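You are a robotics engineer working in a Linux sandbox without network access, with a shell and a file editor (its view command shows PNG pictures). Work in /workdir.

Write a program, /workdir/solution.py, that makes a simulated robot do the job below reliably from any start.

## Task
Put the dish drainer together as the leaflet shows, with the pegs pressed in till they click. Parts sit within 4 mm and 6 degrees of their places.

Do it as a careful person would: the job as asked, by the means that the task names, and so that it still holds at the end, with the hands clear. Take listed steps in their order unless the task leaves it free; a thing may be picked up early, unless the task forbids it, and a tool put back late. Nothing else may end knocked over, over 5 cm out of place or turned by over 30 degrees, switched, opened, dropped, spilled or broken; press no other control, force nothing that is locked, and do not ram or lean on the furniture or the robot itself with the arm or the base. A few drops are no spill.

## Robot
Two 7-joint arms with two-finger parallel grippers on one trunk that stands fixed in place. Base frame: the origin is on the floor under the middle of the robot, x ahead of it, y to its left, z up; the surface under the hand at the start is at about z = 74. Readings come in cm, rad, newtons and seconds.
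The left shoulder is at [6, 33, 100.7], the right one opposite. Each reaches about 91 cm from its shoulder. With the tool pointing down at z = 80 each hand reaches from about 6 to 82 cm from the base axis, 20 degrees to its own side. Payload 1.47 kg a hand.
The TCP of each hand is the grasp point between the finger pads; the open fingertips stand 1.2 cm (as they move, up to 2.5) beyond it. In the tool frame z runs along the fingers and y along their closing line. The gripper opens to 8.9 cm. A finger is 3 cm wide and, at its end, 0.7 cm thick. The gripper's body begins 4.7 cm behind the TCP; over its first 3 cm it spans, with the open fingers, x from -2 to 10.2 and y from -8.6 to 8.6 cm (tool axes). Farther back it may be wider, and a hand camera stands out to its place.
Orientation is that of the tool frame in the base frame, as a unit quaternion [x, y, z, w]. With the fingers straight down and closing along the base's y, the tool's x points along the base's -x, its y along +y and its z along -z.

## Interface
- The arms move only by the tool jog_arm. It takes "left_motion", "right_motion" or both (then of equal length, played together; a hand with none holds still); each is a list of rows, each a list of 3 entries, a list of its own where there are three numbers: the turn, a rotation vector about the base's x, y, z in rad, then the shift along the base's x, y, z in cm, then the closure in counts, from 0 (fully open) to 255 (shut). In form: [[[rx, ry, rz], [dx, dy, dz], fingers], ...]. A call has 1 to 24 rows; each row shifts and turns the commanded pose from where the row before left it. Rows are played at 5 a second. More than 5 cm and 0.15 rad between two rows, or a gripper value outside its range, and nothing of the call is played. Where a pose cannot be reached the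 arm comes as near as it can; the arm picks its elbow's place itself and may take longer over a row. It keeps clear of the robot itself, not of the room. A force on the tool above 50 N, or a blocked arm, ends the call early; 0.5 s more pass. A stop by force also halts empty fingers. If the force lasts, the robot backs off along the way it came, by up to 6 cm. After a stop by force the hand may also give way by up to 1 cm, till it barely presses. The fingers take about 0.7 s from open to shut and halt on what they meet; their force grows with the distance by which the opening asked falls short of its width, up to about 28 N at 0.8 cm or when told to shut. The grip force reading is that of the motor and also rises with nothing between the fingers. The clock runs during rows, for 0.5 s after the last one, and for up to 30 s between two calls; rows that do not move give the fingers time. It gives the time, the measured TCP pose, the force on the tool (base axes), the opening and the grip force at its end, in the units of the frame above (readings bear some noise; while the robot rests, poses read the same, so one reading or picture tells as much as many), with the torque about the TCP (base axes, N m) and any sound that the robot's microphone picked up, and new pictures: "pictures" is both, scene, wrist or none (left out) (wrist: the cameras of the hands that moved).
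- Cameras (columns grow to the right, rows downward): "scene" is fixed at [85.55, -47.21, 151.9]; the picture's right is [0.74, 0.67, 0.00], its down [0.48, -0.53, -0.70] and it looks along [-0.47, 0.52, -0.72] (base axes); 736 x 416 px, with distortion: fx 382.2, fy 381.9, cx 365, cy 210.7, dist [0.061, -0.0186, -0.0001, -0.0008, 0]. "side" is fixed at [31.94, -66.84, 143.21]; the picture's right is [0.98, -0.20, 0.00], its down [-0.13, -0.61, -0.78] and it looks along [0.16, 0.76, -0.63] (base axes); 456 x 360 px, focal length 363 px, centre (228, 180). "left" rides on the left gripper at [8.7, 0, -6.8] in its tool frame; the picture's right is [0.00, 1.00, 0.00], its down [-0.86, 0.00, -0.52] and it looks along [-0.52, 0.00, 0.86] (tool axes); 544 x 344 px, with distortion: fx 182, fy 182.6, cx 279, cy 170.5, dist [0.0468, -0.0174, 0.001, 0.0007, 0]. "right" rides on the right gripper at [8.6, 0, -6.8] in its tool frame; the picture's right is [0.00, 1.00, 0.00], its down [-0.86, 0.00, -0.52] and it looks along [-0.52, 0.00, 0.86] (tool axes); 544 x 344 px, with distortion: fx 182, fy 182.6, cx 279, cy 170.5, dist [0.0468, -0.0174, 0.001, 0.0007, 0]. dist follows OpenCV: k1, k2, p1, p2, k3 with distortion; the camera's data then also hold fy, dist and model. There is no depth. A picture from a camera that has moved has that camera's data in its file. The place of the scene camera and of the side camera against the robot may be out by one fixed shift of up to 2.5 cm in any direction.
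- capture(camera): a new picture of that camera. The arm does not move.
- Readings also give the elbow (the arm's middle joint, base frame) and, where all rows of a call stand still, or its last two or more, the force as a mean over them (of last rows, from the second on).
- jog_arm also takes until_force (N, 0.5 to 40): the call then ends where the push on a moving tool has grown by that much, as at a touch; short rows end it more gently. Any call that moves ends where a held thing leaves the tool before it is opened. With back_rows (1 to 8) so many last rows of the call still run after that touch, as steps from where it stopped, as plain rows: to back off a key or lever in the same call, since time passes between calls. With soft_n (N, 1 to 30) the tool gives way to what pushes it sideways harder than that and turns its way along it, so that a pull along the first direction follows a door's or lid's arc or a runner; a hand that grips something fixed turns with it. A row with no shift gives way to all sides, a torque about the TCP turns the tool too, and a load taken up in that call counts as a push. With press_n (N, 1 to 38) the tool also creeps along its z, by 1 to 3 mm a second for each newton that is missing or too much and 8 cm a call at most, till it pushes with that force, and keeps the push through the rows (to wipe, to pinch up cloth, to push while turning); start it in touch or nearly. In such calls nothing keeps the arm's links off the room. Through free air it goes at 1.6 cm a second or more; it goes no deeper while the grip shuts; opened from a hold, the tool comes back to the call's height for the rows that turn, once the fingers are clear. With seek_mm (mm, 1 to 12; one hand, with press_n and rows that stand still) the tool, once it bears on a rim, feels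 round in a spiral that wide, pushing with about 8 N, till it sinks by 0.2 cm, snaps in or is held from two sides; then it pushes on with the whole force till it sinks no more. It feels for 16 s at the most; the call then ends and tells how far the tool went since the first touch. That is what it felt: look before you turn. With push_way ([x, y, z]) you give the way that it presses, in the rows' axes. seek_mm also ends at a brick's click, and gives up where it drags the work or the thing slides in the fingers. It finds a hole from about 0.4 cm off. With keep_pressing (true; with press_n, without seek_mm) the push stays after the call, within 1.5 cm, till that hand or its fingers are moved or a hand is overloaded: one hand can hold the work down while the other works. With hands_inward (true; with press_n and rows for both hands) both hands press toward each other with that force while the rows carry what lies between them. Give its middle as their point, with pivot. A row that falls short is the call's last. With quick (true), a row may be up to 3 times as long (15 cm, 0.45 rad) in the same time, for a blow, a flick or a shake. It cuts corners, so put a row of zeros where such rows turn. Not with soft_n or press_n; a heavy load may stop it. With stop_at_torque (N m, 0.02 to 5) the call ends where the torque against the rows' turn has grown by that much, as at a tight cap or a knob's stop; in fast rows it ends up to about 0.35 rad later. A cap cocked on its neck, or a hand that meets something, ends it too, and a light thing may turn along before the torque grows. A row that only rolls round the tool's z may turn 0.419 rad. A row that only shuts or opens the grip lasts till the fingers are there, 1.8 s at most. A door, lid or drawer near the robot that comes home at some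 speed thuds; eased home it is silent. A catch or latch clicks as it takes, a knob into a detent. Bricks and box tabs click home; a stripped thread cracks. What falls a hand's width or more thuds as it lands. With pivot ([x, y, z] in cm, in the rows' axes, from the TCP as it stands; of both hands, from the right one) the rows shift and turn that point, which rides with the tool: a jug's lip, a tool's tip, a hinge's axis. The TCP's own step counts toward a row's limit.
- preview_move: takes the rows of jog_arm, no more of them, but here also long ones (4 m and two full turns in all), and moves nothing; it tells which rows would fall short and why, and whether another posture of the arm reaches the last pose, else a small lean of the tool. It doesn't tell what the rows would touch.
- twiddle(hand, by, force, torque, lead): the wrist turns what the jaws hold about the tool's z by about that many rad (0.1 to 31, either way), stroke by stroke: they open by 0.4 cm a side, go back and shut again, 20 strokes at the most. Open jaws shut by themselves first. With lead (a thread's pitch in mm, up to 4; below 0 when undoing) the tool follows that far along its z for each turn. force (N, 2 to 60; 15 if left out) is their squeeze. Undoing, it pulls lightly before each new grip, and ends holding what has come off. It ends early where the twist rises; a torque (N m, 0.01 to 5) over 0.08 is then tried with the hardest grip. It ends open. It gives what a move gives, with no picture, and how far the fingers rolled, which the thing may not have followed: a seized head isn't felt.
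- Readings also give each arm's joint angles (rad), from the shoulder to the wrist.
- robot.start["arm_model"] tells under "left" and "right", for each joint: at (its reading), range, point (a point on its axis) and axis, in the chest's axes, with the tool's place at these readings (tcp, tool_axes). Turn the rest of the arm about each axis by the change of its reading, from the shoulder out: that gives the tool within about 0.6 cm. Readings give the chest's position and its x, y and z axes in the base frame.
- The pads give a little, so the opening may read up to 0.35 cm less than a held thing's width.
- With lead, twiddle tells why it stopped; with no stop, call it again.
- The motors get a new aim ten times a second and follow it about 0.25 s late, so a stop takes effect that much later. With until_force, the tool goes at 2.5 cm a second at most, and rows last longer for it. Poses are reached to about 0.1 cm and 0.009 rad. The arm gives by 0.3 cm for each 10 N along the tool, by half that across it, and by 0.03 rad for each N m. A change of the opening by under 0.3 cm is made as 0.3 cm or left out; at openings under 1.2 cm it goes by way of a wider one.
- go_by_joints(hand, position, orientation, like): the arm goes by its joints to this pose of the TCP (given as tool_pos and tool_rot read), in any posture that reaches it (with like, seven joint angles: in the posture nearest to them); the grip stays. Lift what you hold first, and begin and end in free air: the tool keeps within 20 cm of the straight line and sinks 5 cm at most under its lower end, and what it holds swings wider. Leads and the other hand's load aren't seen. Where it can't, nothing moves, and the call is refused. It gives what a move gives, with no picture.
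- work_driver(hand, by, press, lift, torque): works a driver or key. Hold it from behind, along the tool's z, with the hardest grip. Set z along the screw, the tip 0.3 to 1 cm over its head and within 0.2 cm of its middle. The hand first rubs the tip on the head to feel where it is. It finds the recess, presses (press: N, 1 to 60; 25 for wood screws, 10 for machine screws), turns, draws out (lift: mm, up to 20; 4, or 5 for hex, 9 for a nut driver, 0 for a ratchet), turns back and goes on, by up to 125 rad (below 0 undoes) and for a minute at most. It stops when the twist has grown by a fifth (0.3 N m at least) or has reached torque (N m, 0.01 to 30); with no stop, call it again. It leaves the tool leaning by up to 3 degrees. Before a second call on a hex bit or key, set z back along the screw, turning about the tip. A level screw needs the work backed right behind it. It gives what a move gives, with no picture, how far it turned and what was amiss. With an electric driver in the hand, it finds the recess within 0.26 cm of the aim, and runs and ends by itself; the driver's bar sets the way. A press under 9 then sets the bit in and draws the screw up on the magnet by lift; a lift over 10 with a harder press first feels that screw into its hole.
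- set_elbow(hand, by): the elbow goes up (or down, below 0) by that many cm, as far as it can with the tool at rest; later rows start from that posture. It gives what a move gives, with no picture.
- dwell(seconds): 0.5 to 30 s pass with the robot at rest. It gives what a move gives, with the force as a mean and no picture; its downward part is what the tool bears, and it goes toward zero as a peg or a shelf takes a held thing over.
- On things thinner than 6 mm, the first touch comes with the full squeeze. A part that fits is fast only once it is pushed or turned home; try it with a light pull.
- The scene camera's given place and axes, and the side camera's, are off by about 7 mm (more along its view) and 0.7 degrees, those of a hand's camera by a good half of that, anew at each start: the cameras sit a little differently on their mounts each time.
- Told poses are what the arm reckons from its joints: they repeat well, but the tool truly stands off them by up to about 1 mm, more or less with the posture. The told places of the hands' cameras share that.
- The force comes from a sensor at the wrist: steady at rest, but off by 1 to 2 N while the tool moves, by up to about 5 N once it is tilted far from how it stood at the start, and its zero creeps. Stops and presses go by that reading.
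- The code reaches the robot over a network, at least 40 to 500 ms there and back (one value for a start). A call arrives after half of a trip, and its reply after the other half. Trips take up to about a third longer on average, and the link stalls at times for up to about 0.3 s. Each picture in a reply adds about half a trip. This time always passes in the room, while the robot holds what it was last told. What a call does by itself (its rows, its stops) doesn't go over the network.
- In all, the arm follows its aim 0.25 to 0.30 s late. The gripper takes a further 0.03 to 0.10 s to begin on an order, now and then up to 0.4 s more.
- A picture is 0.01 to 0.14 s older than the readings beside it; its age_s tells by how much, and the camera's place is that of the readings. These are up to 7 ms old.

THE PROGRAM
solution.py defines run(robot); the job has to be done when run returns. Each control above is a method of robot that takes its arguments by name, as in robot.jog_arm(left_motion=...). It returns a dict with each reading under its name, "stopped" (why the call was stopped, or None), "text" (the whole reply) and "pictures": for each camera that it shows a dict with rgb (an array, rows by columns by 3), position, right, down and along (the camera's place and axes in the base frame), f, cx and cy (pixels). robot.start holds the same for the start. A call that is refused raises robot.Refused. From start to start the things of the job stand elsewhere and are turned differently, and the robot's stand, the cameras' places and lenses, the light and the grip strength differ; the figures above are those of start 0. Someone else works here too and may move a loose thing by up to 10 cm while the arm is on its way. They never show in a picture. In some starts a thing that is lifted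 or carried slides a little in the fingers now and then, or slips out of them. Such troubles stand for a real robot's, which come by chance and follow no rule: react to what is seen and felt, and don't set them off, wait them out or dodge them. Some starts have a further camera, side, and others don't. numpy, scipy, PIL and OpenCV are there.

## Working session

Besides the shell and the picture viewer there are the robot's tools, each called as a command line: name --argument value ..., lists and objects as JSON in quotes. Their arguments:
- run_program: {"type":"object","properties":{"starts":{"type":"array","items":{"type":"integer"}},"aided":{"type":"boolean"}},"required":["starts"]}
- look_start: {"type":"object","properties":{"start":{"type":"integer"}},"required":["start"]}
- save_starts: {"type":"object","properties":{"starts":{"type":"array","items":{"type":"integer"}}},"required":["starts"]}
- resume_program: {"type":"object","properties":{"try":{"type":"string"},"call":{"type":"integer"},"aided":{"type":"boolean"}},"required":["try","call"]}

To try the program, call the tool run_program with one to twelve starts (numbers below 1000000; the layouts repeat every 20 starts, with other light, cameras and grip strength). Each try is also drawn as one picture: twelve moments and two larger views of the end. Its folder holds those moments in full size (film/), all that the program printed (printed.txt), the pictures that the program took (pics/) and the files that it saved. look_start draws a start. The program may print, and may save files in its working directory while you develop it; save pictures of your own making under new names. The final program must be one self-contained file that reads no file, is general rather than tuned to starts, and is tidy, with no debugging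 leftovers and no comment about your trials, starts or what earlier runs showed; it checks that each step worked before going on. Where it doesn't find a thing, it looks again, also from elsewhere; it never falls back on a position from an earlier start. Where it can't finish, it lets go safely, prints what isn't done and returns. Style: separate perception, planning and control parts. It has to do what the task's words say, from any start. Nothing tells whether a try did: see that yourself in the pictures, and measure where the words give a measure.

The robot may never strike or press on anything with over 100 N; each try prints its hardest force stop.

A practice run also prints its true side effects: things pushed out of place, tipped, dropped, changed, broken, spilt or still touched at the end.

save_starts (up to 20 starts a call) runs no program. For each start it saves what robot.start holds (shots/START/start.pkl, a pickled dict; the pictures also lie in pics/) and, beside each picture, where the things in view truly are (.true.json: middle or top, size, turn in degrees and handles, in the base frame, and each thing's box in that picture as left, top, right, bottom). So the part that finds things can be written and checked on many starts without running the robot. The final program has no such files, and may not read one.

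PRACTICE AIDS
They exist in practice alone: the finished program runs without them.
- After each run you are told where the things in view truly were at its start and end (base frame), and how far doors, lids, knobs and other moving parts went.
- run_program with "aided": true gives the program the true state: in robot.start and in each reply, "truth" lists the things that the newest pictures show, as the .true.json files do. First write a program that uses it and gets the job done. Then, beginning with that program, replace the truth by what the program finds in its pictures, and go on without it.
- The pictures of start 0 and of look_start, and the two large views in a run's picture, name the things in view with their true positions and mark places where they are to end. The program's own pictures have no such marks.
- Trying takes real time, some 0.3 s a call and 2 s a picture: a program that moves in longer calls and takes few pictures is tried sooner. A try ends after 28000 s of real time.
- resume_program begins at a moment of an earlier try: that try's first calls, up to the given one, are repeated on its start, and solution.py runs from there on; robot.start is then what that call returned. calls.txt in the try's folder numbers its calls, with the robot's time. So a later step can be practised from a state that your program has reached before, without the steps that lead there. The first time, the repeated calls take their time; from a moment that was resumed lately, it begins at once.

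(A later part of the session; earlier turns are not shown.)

```bash
cd /workdir; cat src/a_geom.py src/b_kit.py
```

```text
"""Assembles the dish drainer in the leaflet's order: spout, tall hoops, low hoops, cup, divider, pegs.

Sections: geometry, the kit and the gripper (models), perception, planning, control, the job.
Lengths are in cm. A pose is a 4 x 4 matrix in the robot's base frame.
"""
import contextlib
import copy
import functools
import itertools
import math
from dataclasses import dataclass, field, replace

import cv2
import numpy as np
from scipy import ndimage
from scipy.spatial import cKDTree
from scipy.spatial.transform import Rotation


# ======================================================================================== geometry

UP = np.array([0.0, 0.0, 1.0])
inv = np.linalg.inv
norm = np.linalg.norm


def rotation(vector):
    return cv2.Rodrigues(np.asarray(vector, float))[0]


def rotvec(matrix):
    return Rotation.from_matrix(matrix[:3, :3]).as_rotvec()


def frame(matrix=np.eye(3), origin=(0, 0, 0)):
    pose = np.eye(4)
    pose[:3, :3], pose[:3, 3] = matrix, origin
    return pose


def shift(x=0.0, y=0.0, z=0.0):
    return frame(origin=(x, y, z))


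def turn(axis, degrees):
    return frame(rotation(np.eye(3)["xyz".index(axis)] * math.radians(degrees)))


def upright(x, y, z, yaw):
    return shift(x, y, z) @ turn("z", yaw)


def nudge(six):
    """The small pose change given by a rotation vector and a shift."""
    return frame(rotation(six[:3]), six[3:])


def carry(pose, points):
    return np.asarray(points, float) @ pose[:3, :3].T + pose[:3, 3]


def raised(pose, height):
    return shift(z=height) @ pose


def yaw_of(pose):
    return math.degrees(math.atan2(pose[1, 0], pose[0, 0]))


def tilt_of(pose):
    return math.degrees(math.acos(np.clip(pose[2, 2], -1, 1)))


def angle_between(a, b):
    return math.degrees(norm(rotvec(a @ inv(b))))


def gap(a, b):
    return norm(a[:3, 3] - b[:3, 3])


def unit(vectors):
    return vectors / np.maximum(norm(vectors, axis=-1, keepdims=True), 1e-9)


def grid(*axes):
    return np.array(list(itertools.product(*axes)), float)


def span(low, high, step):
    return np.linspace(low, high, max(2, math.ceil(abs(high - low) / step) + 1))


def box_skin(xs, ys, zs, step=0.5, lid=True):
    """Points on the four sides of a box, and on its top if it has a lid."""
    points = grid(span(*xs, step), span(*ys, step), span(*zs, step))
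    return points[np.isin(points[:, 0], xs) | np.isin(points[:, 1], ys) | lid & (points[:, 2] == zs[1])]


def ring(radius, z, count=16):
    a = np.arange(count) * 2 * math.pi / count
    return np.c_[radius * np.cos(a), radius * np.sin(a), np.full(count, z)]


def box_distance(points, boxes):
    """Distance of each point from the nearest of some axis-aligned boxes (rows of low and high corner)."""
    outside = np.maximum(boxes[None, :, 0] - points[:, None], points[:, None] - boxes[None, :, 1])
    return norm(np.maximum(outside, 0), axis=2).min(axis=1)


def distances(points, cloud):
    """Distance of each point from the nearest point of a cloud."""
    return cKDTree(cloud).query(points)[0]

# ========================================================================= the kit and the gripper
# A part's frame has its origin in the middle of its underside, z up, and y the way the fingers close on it.

@dataclass(eq=False)
class Kind:
    name: str
    shade: str                  # what it looks like
    size: tuple                 # along x, y, z
    pieces: list                # convex pieces whose union gives the outline
    cloud: np.ndarray           # surface points, for clearance
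    core: np.ndarray            # points within the outline, for searching
    turns: tuple                # turns about z that leave the part looking the same
    entry: float                # how far it sinks from first meeting its seat till it is home
    hold: tuple                 # the point that goes between the pads for fitting it
    width: float                # between the pads there
    depths: tuple               # how far the fingertips may pass that point, best first
    pinches: list               # (point, axis, width) wherever it can be gripped; the pads close along the axis,
    rod: bool = False           # or across it if the part is a round rod

    @property
    def middle(self):
        return np.array([0, 0, self.size[2] / 2])


WALL = 0.28                     # of the cup and of the spout
WIRE_RADIUS = 0.3
HOOP_BEND = 2.0


def pinches(xs, ys, zs, axis, width):
    return [(point, np.eye(3)["xyz".index(axis)], width) for point in grid(xs, ys, zs)]


def prism(outline_xz, y_low, y_high):
    return np.array([(x, y, z) for x, z in outline_xz for y in (y_low, y_high)], float)


def hoop_kind(name, half_span, height):
    top, bend = height - WIRE_RADIUS, HOOP_BEND
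    leg = [(half_span, 0, z) for z in span(0, top - bend, 0.5)[:-1]]
    arc = [(half_span - bend + bend * math.cos(a), 0, top - bend + bend * math.sin(a)) for a in span(0, math.pi / 2, 0.25)[:-1]]
    half = np.array(leg + arc + [(x, 0, top) for x in span(half_span - bend, 0, 0.5)])
    wire = np.r_[half, half[-2::-1] * (-1, 1, 1)]
    straight_bar = half_span - bend - 1.0
    return Kind(name, "chrome", (2 * (half_span + WIRE_RADIUS), 0.6, height), [wire],
                cloud=np.concatenate([wire + (0, y, z) for y, z in ((WIRE_RADIUS, 0), (-WIRE_RADIUS, 0), (0, WIRE_RADIUS))]),
                core=wire, turns=(0, 180), entry=1.9, hold=(0, 0, top), width=0.6, depths=(1.8, 1.4, 1.0), rod=True,
                pinches=(pinches((-half_span, half_span), (0,), span(0.6, top - bend - 1.0, 1.2), "z", 0.6)
                         + pinches(span(-straight_bar, straight_bar, 1.3), (0,), (top,), "x", 0.6)))


def spout_kind():
    wall = [(-2.7, 0), (2.7, 0), (2.7, 0.9), (0.2, 2.05), (-2.7, 2.05)]
    ear = [(-2.7, 0), (-2.35, 0), (-2.35, 2.05), (-2.7, 2.05)]
    pieces = [grid((-2.7, 2.7), (-1.7, 1.7), (0, 0.3)), prism(wall, 1.4, 1.7), prism(wall, -1.7, -1.4),
              prism(ear, 1.4, 2.4), prism(ear, -2.4, -1.4)]
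    cloud = grid(span(-2.7, 2.7, 0.45), span(-1.7, 1.7, 0.45), span(0, 2.1, 0.45))
    cloud = cloud[((abs(cloud[:, 1]) == 1.7) | (cloud[:, 2] == 0)) & (cloud[:, 2] < 2.35 - 0.46 * cloud[:, 0])]
    core = grid(span(-2.4, 2.4, 0.6), span(-1.4, 1.4, 0.7), (0.3, 1.0, 1.7))
    return Kind("spout", "green", (5.4, 4.8, 2.2), pieces, cloud=np.r_[cloud, grid((-2.7, -2.4), (-2.4, 2.4), span(0, 2.1, 0.45))],
                core=np.r_[core[core[:, 2] < 2.0 - 0.46 * core[:, 0]], grid((-2.5,), (-2.1, 2.1), (0.3, 1.0, 1.7))],
                turns=(0,), entry=2.3, hold=(0.3, 0, 1.3), width=3.4, depths=(1.0, 0.6, 0.2),
                pinches=(pinches((-0.4, 0.4, 1.2), (0,), (0.6, 1.2), "y", 3.4) + pinches((-0.4, 0.4, 1.2), (-1.55, 1.55), (1.3,), "y", WALL)
                         + pinches((0,), (0,), (0.3,), "x", 5.4) + pinches((-1.2,), (-1.4, 1.4), (1.03,), "z", 2.05)
                         + pinches((-2.0, 2.0), (0,), (0.15,), "z", WALL)))


def cup_kind():
    corner = 0.55
    outline = np.concatenate([ring(corner, 0)[np.arange(4 * k, 4 * k + 5) % 16] + (sx * (4.45 - corner), sy * (2.75 - corner), 0)
                              for k, (sx, sy) in enumerate(((1, 1), (-1, 1), (-1, -1), (1, -1)))])
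    return Kind("cup", "green", (9.0, 5.6, 9.5), [np.r_[outline, outline + 9.4 * UP]],
                cloud=box_skin((-4.5, 4.5), (-2.8, 2.8), (9.5, 0)), core=box_skin((-4.1, 4.1), (-2.4, 2.4), (0.4, 9.1), 1.0),
                turns=(0, 180), entry=1.6, hold=(0, 0, 7.8), width=5.6, depths=(1.6, 0.8),
                pinches=(pinches((-2.5, 0, 2.5), (0,), (1.7, 4.75, 7.8), "y", 5.6)
                         + pinches((-4.36, 4.36), (-0.6, 0, 0.6), (8.9,), "x", WALL) + pinches((-2.3, 2.3), (-2.66, 2.66), (8.9,), "y", WALL)))


def divider_kind():
    plate = [(-2.38, 0), (2.38, 0), (2.38, 8.9), (1.35, 9.45), (-1.35, 9.45), (-2.38, 8.9)]
    tab = [(-1.35, 8.0), (1.35, 8.0), (1.35, 10.85), (1.0, 11.15), (-1.0, 11.15), (-1.35, 10.85)]
    return Kind("divider", "cream", (4.8, 0.3, 11.2), [prism(plate, -0.15, 0.15), prism(tab, -0.15, 0.15)],
                cloud=np.r_[box_skin((-2.4, 2.4), (-0.15, 0.15), (0, 9.0)), box_skin((-1.4, 1.4), (-0.15, 0.15), (9.0, 11.2))],
                core=np.r_[grid(span(-2.1, 2.1, 0.7), (0,), span(0.3, 8.7, 0.7)), grid(span(-1, 1, 0.7), (0,), (9.4, 10.1, 10.8))],
                turns=(0, 180), entry=9.2, hold=(0, 0, 10.3), width=0.3, depths=(1.3, 0.7, 0.3),
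                pinches=(pinches((0,), (0,), span(0.8, 8.0, 1.2), "x", 4.76) + pinches((0,), (0,), (11.0,), "x", 2.7)
                         + pinches((-1.5, 1.5), (0,), (1.0, 4.5, 8.0), "y", 0.3) + pinches((0,), (0,), (0.9, 10.3), "y", 0.3)))


def peg_kind():
    pieces = [np.r_[ring(0.3, 0), ring(0.4, 0.15), ring(0.4, 1.7)],
              np.r_[ring(0.95, 1.6), ring(0.95, 1.85), ring(0.65, 2.3)],
              np.r_[ring(0.66, 1.7), ring(0.6, 10.8), ring(0.45, 11.2), ring(0.2, 11.4)]]
    return Kind("peg", "green", (1.9, 1.9, 11.4), pieces,
                cloud=np.concatenate([ring(0.65 if z > 1.5 else 0.4, z, 6) for z in span(0, 11.4, 0.6)] + [ring(0.95, 1.7, 10)]),
                core=np.concatenate([grid((0,), (0,), span(0.2, 11.2, 0.5)), ring(0.7, 1.8, 4)] + [ring(0.35, z, 3) for z in span(2.5, 10.5, 1)]),
                turns=tuple(range(0, 360, 30)), entry=1.6, hold=(0, 0, 9.7), width=1.25, depths=(1.4,), rod=True,
                pinches=pinches((0,), (0,), span(4.0, 10.4, 1.1), "z", 1.25))


SPOUT, CUP, DIVIDER, PEG = spout_kind(), cup_kind(), divider_kind(), peg_kind()
TALL_HOOP, LOW_HOOP = hoop_kind("tall hoop", 5.5, 9.8), hoop_kind("low hoop", 3.8, 6.4)
HOOPS = (TALL_HOOP, LOW_HOOP)

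# The drainer's base: its x points to the end with the notch and the cup's collar.
BASE_HALF = (16.0, 10.5)
BASE_FLOOR, BASE_RIM, COLLAR_TOP, BORE_TOP, SOCKET_TOP = 0.88, 3.2, 2.4, 2.6, 2.8
TALL_XS, LOW_XS, PEG_XS = (-13.5, -9.9, -6.3, -2.7), (0.9, 4.5), (-11.5, -3.0, 5.5)
HOOP_Y, PEG_Y, NOTCH_Y = 3.0, -7.47, -5.5
COLLAR = (11.2, 4.2)
BORES = np.r_[grid(TALL_XS, (HOOP_Y + 5.5, HOOP_Y - 5.5), (BORE_TOP,)),
              grid(LOW_XS, (HOOP_Y + 3.8, HOOP_Y - 3.8), (BORE_TOP,)), grid(PEG_XS, (PEG_Y,), (BORE_TOP,))]
BORE_RADII = np.array([0.36] * 12 + [0.46] * 3)

# The leaflet's steps: each part with its seat in the base's frame.
STEPS = ([(SPOUT, upright(17.9, NOTCH_Y, 1.0, 0))]
         + [(TALL_HOOP, upright(x, HOOP_Y, BASE_FLOOR, 90)) for x in TALL_XS]
         + [(LOW_HOOP, upright(x, HOOP_Y, BASE_FLOOR, 90)) for x in LOW_XS]
         + [(CUP, upright(*COLLAR, BASE_FLOOR, 90)), (DIVIDER, upright(*COLLAR, 1.3, 0))]
         + [(PEG, upright(x, PEG_Y, 1.3, 0)) for x in PEG_XS])


def base_cloud():
    faces = ((BASE_HALF, (0, BASE_RIM)), (np.subtract(BASE_HALF, 0.42), (BASE_RIM - 0.6, BASE_RIM)))
    walls = np.concatenate([box_skin((-x, x), (-y, y), zs, 0.6, lid=False) for (x, y), zs in faces])
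    walls = walls[(walls[:, 0] < 15.5) | (abs(walls[:, 1] - NOTCH_Y) > 1.8)]
    sockets = [ring(2.1 * radius, z, 8) + (x, y, 0) for (x, y, _), radius in zip(BORES, BORE_RADII) for z in (1.8, SOCKET_TOP)]
    collar = box_skin((-3.15, 3.15), (-4.85, 4.85), (1.6, COLLAR_TOP), 0.6, lid=False) + (*COLLAR, 0)
    return np.concatenate([walls, collar] + sockets)


BASE_CLOUD = base_cloud()


def rectangle_marks(centre, half, z, corner, step):
    """Rows of a point on a level rectangle's sides, away from the corners, and the outward direction there."""
    marks = []
    for axis, sign in itertools.product((0, 1), (1, -1)):
        out, along = sign * np.eye(3)[axis], np.eye(3)[1 - axis]
        marks += [((*centre, z) + half[axis] * out + t * along, out)
                  for t in span(corner - half[1 - axis], half[1 - axis] - corner, step)]
    return np.array(marks)


# The light top faces of the rim and of the collar.
RIM_LINE, COLLAR_LINE = ((0, 0), (15.82, 10.28), BASE_RIM + 0.05), (COLLAR, (3.05, 4.75), COLLAR_TOP)
BASE_LINES = np.r_[rectangle_marks(*RIM_LINE, 1.5, 1.0), rectangle_marks(*COLLAR_LINE, 0.9, 1.0)]
BASE_LINES = BASE_LINES[(BASE_LINES[:, 0, 0] < 15.5) | (abs(BASE_LINES[:, 0, 1] - NOTCH_Y) > 3.2)]
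BASE_GLINTS = np.concatenate([rectangle_marks(*line, 0.2, 0.3)[:, 0] for line in (RIM_LINE, COLLAR_LINE)]
                             + [ring(radius + 0.2, 0.1, 10) + bore for bore, radius in zip(BORES, BORE_RADII)])

# The two boards that the parts come on: x along the long side, pointing away from the robot.
BOARD_HALF, BOARD_TOP = (15.0, 11.5), 0.9
BOARD_EDGES = rectangle_marks((0, 0), BOARD_HALF, BOARD_TOP, 0.8, 1.0)
HOOP_SLOTS = [upright(x, y, BOARD_TOP, 0) for x in (-7.6, 7.6) for y in (-7.5, 0, 7.5)]
DIVIDER_SLOT = upright(-9.97, -5.5, BOARD_TOP, 90)
PEG_HOLDERS = [upright(11.02, y, BOARD_TOP + 0.2, 0) for y in (8.0, 1.5, -5.0)]
HOOP_RAILS = np.concatenate([carry(slot, box_skin((-6.7, 6.7), (-0.9, 0.9), (0, 2.4), 0.7)) for slot in HOOP_SLOTS])
CUP_BOARD_HOLDERS = np.concatenate([carry(DIVIDER_SLOT, box_skin((-2.8, 2.8), (-0.7, 0.7), (0, 2.5)))]
                                   + [carry(holder, box_skin((-0.9, 0.9), (-0.9, 0.9), (0, 1.8))) for holder in PEG_HOLDERS])

# The leaflet leans back from its foot; x points away from the robot.
LEAFLET_CLOUD = np.array([(0.59 * s, y, 0.81 * s) for s in span(0, 33, 1.0) for y in span(-21.5, 21.5, 1.0)])
LEAFLET_TILES = [np.array([(0.59 * s, y, 0.81 * s) for s in (low, low + 6) for y in (left, left + 7.5)])
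                 for low in range(-1, 30, 6) for left in np.arange(-22.5, 22, 7.5)]

LEAFLET_HEIGHT, PARTS_HEIGHT = 27.0, 12.6

FULL_OPENING = 8.9
CAMERA_IN_TOOL = np.array([8.65, 0.0, -6.8])
CAMERA_LEAN = 31.0
WRIST_SWEEP = np.r_[ring(12.5, -21, 12), ring(12.5, -28, 12)]      # the wrist joint stands off the tool's axis, to any side


def fingertip(opening):
    """How far the fingertips stand beyond the TCP."""
    return math.sqrt(5.2 ** 2 - (opening / 2 - 1) ** 2) - 2.7


def gripper_boxes(opening):
    """The hand as boxes in the tool frame."""
    inner, tip = opening / 2, fingertip(opening)
    knee = np.array([inner + 1.4, tip - 4.6])
    corner = np.array([np.interp(opening, (0.7, 4.6, 8.9), values) for values in ((5.7, 7.3, 8.8), (-4.0, -5.3, -7.3))])
    side = [((-1.5, inner, tip - 1.0), (1.5, inner + 0.75, tip)), ((-1.5, inner, -5.0), (1.5, inner + 1.4, tip - 1.0))]
    for k in range(6):
        (y0, z0), y1 = knee + (corner - knee) * k / 6, knee[0] + (corner[0] - knee[0]) * (k + 1) / 6
        side.append(((-1.5, y0, -9.0), (1.5, y1, z0)))
    other = [((low[0], -high[1], low[2]), (high[0], -low[1], high[2])) for low, high in side]
    body = [((-2.4, -5.4, -8.0), (2.4, 5.4, -4.7)), ((-3.8, -5.4, -19.0), (3.8, 5.4, -8.0)),
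            ((-6.2, -1.6, -13.3), (-3.0, 1.6, -7.6)), ((-5.5, -5.5, -32.0), (5.5, 5.5, -19.0)),
            ((3.5, -1.0, -13.2), (8.0, 1.0, -9.0)), ((7.0, -1.8, -10.7), (10.9, 1.8, -6.3))]
    return np.array(side + other + body)


def hand_cloud(opening):
    """Points on the hand's surface in the tool frame, close together on the fingers."""
    return np.concatenate([box_skin(*box.T, 0.6 if box[1, 2] > -2 else 1.5) for box in gripper_boxes(opening)])


@dataclass(eq=False)
class Part:
    kind: Kind
    pose: np.ndarray
    seat: np.ndarray = None     # its pose in the base's frame, once it is fitted
    in_holder: bool = False

    @property
    def centre(self):
        return carry(self.pose, self.kind.middle)

    @property
    def astray(self):
        """True for a loose part that doesn't stand as it was laid out."""
        return self.seat is None and not self.in_holder and (self.kind not in (CUP, SPOUT) or tilt_of(self.pose) > 30)


@dataclass
class World:
    """What is known of the work table. A part that a hand holds isn't among the parts."""
    table: float = 74.0
    unknown: float = LEAFLET_HEIGHT     # how high things that haven't been found yet may stand
    base: np.ndarray = None
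    hoop_board: np.ndarray = None
    cup_board: np.ndarray = None
    leaflet: np.ndarray = None
    parts: list = field(default_factory=list)

    def move_base(self, pose):
        self.base = self.flat(pose)
        for part in self.seated():
            part.pose = self.base @ part.seat

    def flat(self, pose):
        return upright(*pose[:2, 3], self.table, yaw_of(pose))

    def seated(self):
        return [part for part in self.parts if part.seat is not None]

    def loose(self, *kinds):
        return [part for part in self.parts if part.seat is None and part.kind in kinds]

    def free_bores(self):
        feet = [carry(part.seat, foot) for part in self.seated() if part.kind in (PEG, *HOOPS)
                for foot in (part.kind.pieces[0][0], part.kind.pieces[0][-1])]
        return [k for k, bore in enumerate(BORES) if all(norm((foot - bore)[:2]) > 1 for foot in feet)]

    def empty_holders(self):
        """(the kinds that it is for, pose) of each holder in which no part is known to stand."""
        holders = ([(HOOPS, self.hoop_board @ slot) for slot in HOOP_SLOTS] + [((DIVIDER,), self.cup_board @ DIVIDER_SLOT)]
                   + [((PEG,), self.cup_board @ holder) for holder in PEG_HOLDERS])
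        return [(kinds, pose) for kinds, pose in holders if all(gap(part.pose, pose) > 3 for part in self.parts if part.in_holder)]

    def floor(self, points, margin=0.0):
        """Height of the surface under each point, or within the margin beside it."""
        height = np.full(len(points), self.table)
        for pose, half, top in ((self.hoop_board, BOARD_HALF, BOARD_TOP), (self.cup_board, BOARD_HALF, BOARD_TOP),
                                (self.base, BASE_HALF, BASE_FLOOR)):
            if pose is not None:
                height[np.all(abs(carry(inv(pose), points)[:, :2]) < np.add(half, margin), axis=1)] = self.table + top
        return height

    def rested(self, kind, pose):
        """The pose, raised if the part would else reach into the surface under it."""
        points = carry(pose, kind.cloud)
        return raised(pose, np.clip(np.sort(self.floor(points) - points[:, 2])[-4], 0, 0.3))

    def open_steps(self):
        return [(kind, seat) for kind, seat in STEPS
                if not any(part.kind is kind and gap(part.seat, seat) < 0.1 for part in self.seated())]

    def add_found(self, kind, pose):
        """Takes note of a part that was missing. It counts as fitted if it has fallen right into a seat."""
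        for seat in (seat @ turn("z", angle) for step, seat in self.open_steps() if step is kind for angle in kind.turns):
            offset = carry(pose, kind.middle) - carry(self.base @ seat, kind.middle)
            if norm(offset[:2]) < 0.45 and offset[2] < 0.25 and (tilt_of(pose) if kind is PEG else angle_between(pose, self.base @ seat)) < 7:
                self.parts.append(Part(kind, self.base @ seat, seat))
                return
        self.parts.append(Part(kind, self.rested(kind, pose)))

    def lookalikes(self, kind, but=()):
        """Points on the known things that could be taken for a part of this kind."""
        things = [(part.pose, part.kind.cloud) for part in self.parts if part.kind.shade == kind.shade and part not in but]
        things += [(self.base, BASE_GLINTS)] if kind in HOOPS else []
        return np.concatenate([carry(pose, cloud) for pose, cloud in things] + [np.zeros((0, 3))])

    def part_cloud(self, but=()):
        return np.concatenate([carry(part.pose, part.kind.cloud) for part in self.parts if part not in but] + [np.zeros((1, 3))])

    def obstacles(self, but=()):
        things = [(self.hoop_board, HOOP_RAILS), (self.cup_board, CUP_BOARD_HOLDERS), (self.leaflet, LEAFLET_CLOUD), (self.base, BASE_CLOUD)]
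        return np.concatenate([carry(pose, cloud) for pose, cloud in things if pose is not None] + [self.part_cloud(but)])
```

```bash
cd /workdir; cat src/d_plan.py | head -360
```

```text
# ======================================================================================== planning

FINGERS_DOWN = frame(np.diag([1.0, -1.0, -1.0]))
STRAIGHT_ELBOW = 0.8            # the elbow joint stays bent by more than this
WRIST_ROLL_LIMIT = 2.7
TRUNK_ROOM = 21.0               # in front of the trunk, the wrist stays beyond this x
VIEW_AIM = 13.0                 # what is looked at lies this many degrees above the picture's middle


def tool_down(azimuth, lean=0.0):
    """Fingers down with the camera on the side of `azimuth`; `lean` swings the fingertips to that side."""
    return turn("z", azimuth) @ turn("y", -lean) @ FINGERS_DOWN


def looking_at(target, distance, azimuth, off):
    """The tool pose whose camera sees the target above the fingers, from `off` degrees off the vertical."""
    camera = np.asarray(target, float) + distance * (turn("z", azimuth) @ turn("y", off))[:3, 2]
    tool = tool_down(azimuth, CAMERA_LEAN - VIEW_AIM - off)
    return shift(*(camera - tool[:3, :3] @ CAMERA_IN_TOOL)) @ tool


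class Kinematics:
    """One arm's joints, for judging reach and for turning the wrist the way round that it can go."""

    def __init__(self, start, hand):
        model = start["arm_model"][hand]
        chest = frame(np.array(start["chest axes"]).T, start["chest position"])
        self.home, self.limits = np.array(model["at"]), np.array(model["range"])
        self.points, self.axes = carry(chest, model["point"]), np.array(model["axis"]) @ chest[:3, :3].T
        self.axes /= norm(self.axes, axis=1)[:, None]
        self.tool = chest @ frame(np.array(model["tool_axes"]).T, model["tcp"])
        self.shoulder = self.points[0]
        self.side = math.copysign(1, self.shoulder[1])

    def forward(self, joints):
        """The tool's pose, and a point and the direction of each joint's axis."""
        matrix, origin, points, axes = np.eye(3), np.zeros(3), [], []
        for point, axis, angle in zip(self.points, self.axes, joints - self.home):
            points.append(matrix @ point + origin)
            axes.append(matrix @ axis)
            step = rotation(axes[-1] * angle)
            matrix, origin = step @ matrix, step @ (origin - points[-1]) + points[-1]
        return frame(matrix, origin) @ self.tool, np.array(points), np.array(axes)

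    def figure(self, joints, opening):
        """Points on the hand and on the arm from the elbow on."""
        return np.r_[carry(self.forward(joints)[0], hand_cloud(opening)[::7]), self.forearm(joints)]

    def forearm(self, joints):
        points = self.forward(joints)[1]
        middles = np.r_[np.linspace(points[3], points[5], 8), (points[5:6] + points[6:7]) / 2]
        return (middles[:, None] + 6 * np.r_[np.eye(3), -np.eye(3)]).reshape(-1, 3)

    def bearing(self, point):
        return math.degrees(math.atan2(point[1] - self.shoulder[1], point[0] - self.shoulder[0]))

    def upper_arm_upright(self, point):
        """Joint angles that hold the hand high, fingers down, in the direction of a point."""
        return np.array([math.radians(self.bearing(point)) * self.axes[0][2], 0, 0, 1.7, 0, math.pi - 1.7, 0])

    def solve(self, goal):
        """Joint angles for the goal with the elbow up, or None."""
        joints = self.upper_arm_upright(goal[:3, 3]) + (0, 0.2, 0, 0.1, 0, -0.3, 0)
        pose, _, axes = self.forward(joints)
        joints[6] = math.atan2(axes[6] @ np.cross(pose[:3, 0], goal[:3, 0]), pose[:3, 0] @ goal[:3, 0])
        free = [0, 1, 3, 4, 5, 6]
        for _ in range(25):
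            pose, points, axes = self.forward(joints)
            error = np.r_[goal[:3, 3] - pose[:3, 3], 30 * rotvec(goal @ inv(pose))]
            if norm(error) < 0.03:
                joints[6] = (joints[6] + math.pi) % (2 * math.pi) - math.pi
                return joints
            jacobian = np.c_[np.cross(axes, pose[:3, 3] - points), 30 * axes].T[:, free]
            step = np.linalg.solve(jacobian.T @ jacobian + np.eye(6), jacobian.T @ error)
            joints[free] += step / max(1, abs(step).max() / 0.4)
        return None

    def near_trunk(self, joints, leeway):
        x, y, _ = self.forward(joints)[1][5]
        return x < TRUNK_ROOM - 8 * leeway and y * self.side < abs(self.shoulder[1]) - 8

    def allows(self, joints, leeway=0.0):
        return (joints is not None and joints[3] > STRAIGHT_ELBOW - leeway and joints[5] > 0.15 - leeway and not self.near_trunk(joints, leeway)
                and np.all(joints > self.limits[:, 0] + 0.1) and np.all(joints < self.limits[:, 1] - 0.1))

    def reaches(self, goal):
        return self.allows(self.solve(goal))

    def strain(self, goal, terrain=None, leeway=0.0):
        """0 for a comfortable pose, more near the arm's limits; infinite beyond them, or if the forearm meets the terrain."""
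        joints = self.solve(goal)
        if not self.allows(joints, leeway) or abs(joints[6]) > WRIST_ROLL_LIMIT + leeway or terrain and terrain.lift(np.eye(4), self.forearm(joints)):
            return math.inf
        return 2 * max(0, 1.1 - joints[3]) + max(0, abs(joints[6]) - 1.8) + max(0, 0.4 - joints[5])

    def path(self, start, joints, goal):
        """Poses along the straight line to the goal, each within one row's reach of the one before."""
        target = self.solve(goal)
        if abs(joints[2]) > math.pi / 2:        # the same posture, by way of the shoulder's other solution
            joints = np.r_[joints[0] - math.copysign(math.pi, joints[0]), -joints[1], joints[2] - math.copysign(math.pi, joints[2]), joints[3:]]

        def attitude(t):
            if target is None:
                return rotation(t * rotvec(goal @ inv(start))) @ start[:3, :3]
            return rotation((1 - t) * slack) @ self.forward(joints + t * (target - joints))[0][:3, :3]

        slack = rotvec(start @ inv(self.forward(joints)[0]))
        probes = [attitude(t) for t in np.linspace(0, 1, 21)]
        sweep = 20 * max(norm(rotvec(b @ a.T)) for a, b in zip(probes, probes[1:]))
        count = max(1, math.ceil(sweep / 0.13), math.ceil(gap(start, goal) / 4))
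        return [frame(attitude(t), start[:3, 3] + t * (goal[:3, 3] - start[:3, 3]))
                for t in np.linspace(0, 1, count + 1)[1:-1]] + [goal]


def room_for(kind, pose, obstacles):
    """The least room beside a part that is let down to `pose`."""
    half = np.array(kind.size) / 2
    column = np.array([[(-half[0], -half[1], 0.3), (half[0], half[1], 30)]])
    return box_distance(carry(inv(pose), obstacles), column).min()


class Terrain:
    """A height map of the table and of what stands on it, widened by a margin, for moves through the air."""
    ORIGIN, SHAPE = np.array([-10.0, -110.0]), (140, 220)

    def __init__(self, world, but=(), margin=3):
        points = world.obstacles(but)
        heights = np.full(self.SHAPE, world.table + max(BOARD_TOP, world.unknown))
        if world.base is not None and world.unknown <= PARTS_HEIGHT:
            heights[self.cells(carry(world.base, grid(span(-16, 16, 0.5), span(-10.5, 10.5, 0.5), (0,))))] = world.table + BASE_RIM
        np.maximum.at(heights, self.cells(points), points[:, 2])
        self.heights = ndimage.maximum_filter(heights, size=2 * margin + 1)
        self.ceiling = world.table + PARTS_HEIGHT + 1.0

    def cells(self, points):
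        return tuple(np.clip(np.rint(points[:, :2] - self.ORIGIN).astype(int), 0, np.array(self.SHAPE) - 1).T)

    def lift(self, tool, body, spare=1.5):
        """How much higher the tool has to be for `body` (points in the tool frame) to pass over everything."""
        points = carry(tool, body)
        return max(0.0, (self.heights[self.cells(points)] + spare - points[:, 2]).max())

    def hover(self, tool, body):
        return raised(tool, self.lift(tool, body))

    def cruise(self, arm, tool, body):
        """The tool raised, as far as the arm reaches, till it would pass over any part, wherever that has been put."""
        low = self.hover(tool, body)
        for rise in np.arange(self.ceiling - carry(low, body)[:, 2].min(), 0, -2.0):
            if arm.reaches(raised(low, rise)):
                return raised(low, rise)
        return low


def hand_body(opening, kind=None, part_in_tool=None):
    """Points on the hand and on what it holds, in the tool frame."""
    body = np.concatenate([grid(*box.T) for box in gripper_boxes(opening)] + [WRIST_SWEEP])
    return body if kind is None else np.r_[body, carry(part_in_tool, kind.cloud[::3])]


def route(arm, terrain, start, joints, goal, body):
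    """Poses that lead from start, straight up and then over the terrain, to above the goal."""
    level = [start] + arm.path(start, joints, goal)
    far = abs(carry(start, body) - carry(goal, body))[:, :2].max() > 6
    heights = np.array([(terrain.cruise(arm, pose, body) if far else terrain.hover(pose, body))[2, 3] for pose in level])
    for k in range(1, len(level) - 1):
        if arm.reaches(raised(level[k], min(heights[:k].max(), heights[k + 1:].max()) - level[k][2, 3])):
            heights[k] = max(heights[k], min(heights[:k].max(), heights[k + 1:].max()))
    corners = [start] + [raised(pose, z - pose[2, 3]) for pose, z in zip(level, heights)]
    poses = []
    for a, b in zip(corners, corners[1:]):
        if gap(a, b) > 0.05 or angle_between(a, b) > 0.05:
            poses += straight(a, b)
    return poses


def straight(a, b, step=4.5):
    count = max(1, math.ceil(gap(a, b) / step), math.ceil(angle_between(a, b) / 8.2))
    swing = rotvec(b @ inv(a))
    return [frame(rotation(t * swing) @ a[:3, :3], a[:3, 3] + t * (b[:3, 3] - a[:3, 3]))
            for t in np.linspace(0, 1, count + 1)[1:]]


@dataclass
class Hold:
    """A way to hold a part."""
    tool_in_part: np.ndarray
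    point: np.ndarray           # of the part, between the pads
    width: float                # of the part there
    cost: float
    fitting: bool               # the part can be put into its seat when it is held so
    head_on: bool = False       # the hand comes and goes along its fingers, and not from above

    @property
    def release(self):
        """The opening that lets go."""
        return self.width + 1.2

    def way(self, pose):
        """Along which the open hand leaves the part at `pose`."""
        _, closing, fingers = (pose @ self.tool_in_part)[:3, :3].T
        return -fingers if self.head_on else unit(UP - closing[2] * closing)

    def pivot(self, kind):
        """The frame in the part about which it can turn between the pads: y along their closing line, x along a hoop's wire."""
        across, closing, _ = self.tool_in_part[:3, :3].T
        if kind in HOOPS:
            across = unit(np.cross(closing, np.cross(np.eye(3)[0 if self.point[2] == kind.hold[2] else 2], closing)))
        return frame(np.c_[across, closing, np.cross(across, closing)], self.point)


@dataclass
class Transfer:
    arm: Kinematics
    hold: Hold
    opening: float              # of the fingers on their way to the part
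    target: np.ndarray          # where the part is to go, or to be handed over
    cost: float


LEANS = (0, 10, -10, 20, -20, 30, -30, 38, -38)
HOOP_ROLLS = {20: 0.0, -20: 0.0, 30: 0.6, -30: 0.6, 10: 0.6, -10: 0.6, 0: 1.2}    # a rolled hoop shows its legs to the camera
MOST_LEEWAY = 0.2               # also granted once a part is in the hand, which is never quite as it was planned
TIP_ROOM = 0.16                 # kept under the fingertips till they feel their way down


def seat_holds(kind):
    """The ways to hold a part for fitting it, the cheapest first."""
    found = []
    rolls = HOOP_ROLLS if kind in HOOPS else {0: 0.0}
    for side, roll, lean, (rank, depth) in itertools.product(kind.turns if kind is PEG else (0, 180), rolls, LEANS, enumerate(kind.depths)):
        point, cost = np.array(kind.hold, float), 0.3 * rank + rolls[roll] + (lean / 20) ** 2
        if kind is SPOUT:       # a finger that leans outward has to keep off the base's rim
            point[0] += 1.5 * max(0, tool_down(side, lean)[0, 2])
            cost += 0.4 * (side == 0)
        tool = shift(*point) @ turn("x", roll) @ tool_down(side, lean) @ shift(z=depth - fingertip(kind.width))
        found.append(Hold(tool, point, kind.width, cost, fitting=True))
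    return sorted(found, key=lambda hold: hold.cost)


def pinch_tool(level, lean, depth, width):
    """A tool pose that leans from the frame `level`, with its pads' deepest corner `depth` past that frame's origin.

    Also gives how far that origin lies inside the pads.
    """
    sine, cosine = abs(math.sin(math.radians(lean))), math.cos(math.radians(lean))
    inward = min(1.5, depth / (2 * sine)) if lean else 1.5
    inside = (depth - inward * sine) / cosine
    return level @ turn("y", lean) @ shift(math.copysign(1.5 - inward, lean), 0, inside - fingertip(width)), inside


def any_holds(kind, down, tips_over_floor=lambda tool, width: math.inf):
    """The ways to get hold of a part anyhow, the fingers pointing more or less along `down`; the cheapest first."""
    found = []
    for point, axis, width in kind.pinches:
        closings = [axis]
        if kind.rod:
            square = unit(np.cross(axis, down + 1e-3))
            closings = [rotation(axis * math.radians(roll)) @ square for roll in (0, 18, -18, 36, -36)]
        for closing, sign in itertools.product(closings, (1, -1)):
            slope = math.degrees(math.asin(min(1, abs(closing @ down))))
            if slope > 40:
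                continue
            fingers = unit(down - (down @ closing) * closing)
            level = frame(np.c_[np.cross(sign * closing, fingers), sign * closing, fingers], point)
            for lean, depth in itertools.product((0, 15, -15, 30, -30, 45, -45, 57, -57), (1.5, 0.7)):
                lack = TIP_ROOM + 0.01 - tips_over_floor(pinch_tool(level, lean, depth, width)[0], width)
                if depth > 1 and lack > 0.8:
                    continue
                depth -= max(0, lack) / math.cos(math.radians(slope))
                if depth < (0.3 if lean or slope > 6 else -0.06):
                    continue
                tool, inside = pinch_tool(level, lean, depth, width)
                cost = (0.5 + (lean / 25) ** 2 + (slope / 20) ** 2 + max(0, 1 - inside) + (width in (WALL, SPOUT.size[0]))
                        + 0.1 * norm(np.cross(point - kind.middle, down)))
                found += [Hold(tool, point, width, cost + 0.1 * head_on, False, head_on) for head_on in ((False, True) if lean else (True,))]
    return sorted(found, key=lambda hold: hold.cost)


def by_the_edges(part, hold):
    """True if the divider lies flat, and the hold gives just its thin edges to the very ends of the pads."""
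    return part.kind is DIVIDER and hold.width > 1 and abs(part.pose[2, 1]) > 0.9


def room_on_way(points, tool, opening, way, length=12.0):
    """The least distance between the points and the hand, at `tool` and on the straight way there from `length` along `way`."""
    boxes, room = gripper_boxes(opening), 2.0
    local, step = carry(inv(tool), points[norm(points - carry(tool, (0, 0, -8)), axis=1) < 24]), way @ tool[:3, :3]
    for along in np.arange(0, length + 0.1, 1.5):
        near = local - along * step
        near = near[np.all((near > (-8.5, -11, -34)) & (near < (13, 11, 4.5)), axis=1)]
        room = min(room, box_distance(near, boxes).min(initial=room))
    return room


def between_pads(points, tool, width):
    """True if any of the points would be caught between the fingers."""
    return box_distance(carry(inv(tool), points), np.array([[(-1.5, -width / 2, -2), (1.5, width / 2, fingertip(width))]])).min() == 0


@functools.cache
def underside(opening):
    """The points of the hand that can come nearest to the table."""
    boxes = gripper_boxes(opening)
    return np.concatenate([grid(span(*x, 0.5), y, z) for x, y, z in boxes[[0, 1, 8, 9, -1]].transpose(0, 2, 1)])


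def over_floor(world, tool, opening):
    """The least height of the hand over the surfaces under it."""
    points = carry(tool, underside(opening))
    return (points[:, 2] - world.floor(points, 0.4)).min()


def clearance(world, obstacles, tool, opening, way=UP):
    """The least room that the hand has at `tool` and on its way there."""
    return min(over_floor(world, tool, opening) + 0.3, room_on_way(obstacles, tool, opening, way))


def alike(kind, pose):
    """The poses in which a part looks as it does in this one."""
    return [pose @ turn("z", angle) for angle in kind.turns]


class Planner:
    """Chooses hands, holds and places for the parts."""

    def __init__(self, world, arms):
        self.world, self.arms = world, arms
        self.setbacks, self.random = 0, np.random.default_rng(0)

    def whim(self):
        """A random cost that grows with each setback, so that a plan that has failed isn't just repeated."""
        return self.setbacks * self.random.random()

    @property
    def leeway(self):
        """By how much the margins to the joints' limits (in rad) and to other things (in cm) are cut; it grows with the setbacks."""
        return min(0.1 * self.setbacks, MOST_LEEWAY)

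    def strain(self, arm, terrain, kind, pose, hold, leeway):
        tool = pose @ hold.tool_in_part
        low = arm.strain(tool, terrain, leeway)
        if low == math.inf:
            return low
        return low + arm.strain(terrain.hover(tool, hand_body(hold.width, kind, inv(hold.tool_in_part))), None, leeway)

    def holds_on(self, part):
        """The ways to get hold of a part as it lies."""
        return any_holds(part.kind, -UP @ part.pose[:3, :3],
                         lambda tool, width: min(over_floor(self.world, part.pose @ tool, width + spare) for spare in (0, 1.4)))

    def picks(self, part, holds, ignore=()):
        """The Transfers, still without a target, that can take the part up, in the order of the holds."""
        obstacles, terrain = self.world.obstacles([part, *ignore]), Terrain(self.world, [part, *ignore])
        arms = [arm for arm in self.arms.values() if norm(part.pose[:2, 3] - arm.shoulder[:2]) < 85]
        own = carry(part.pose, part.kind.cloud)
        for hold in holds:
            tool, way, least = part.pose @ hold.tool_in_part, hold.way(part.pose), 0.25 - self.leeway if part.astray else 0.45 - 2 * self.leeway
            if (over_floor(self.world, tool, hold.width) < TIP_ROOM - 0.01 or room_on_way(obstacles, tool, hold.width, way, 0) < least
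                    or between_pads(obstacles, tool, hold.width)):
```

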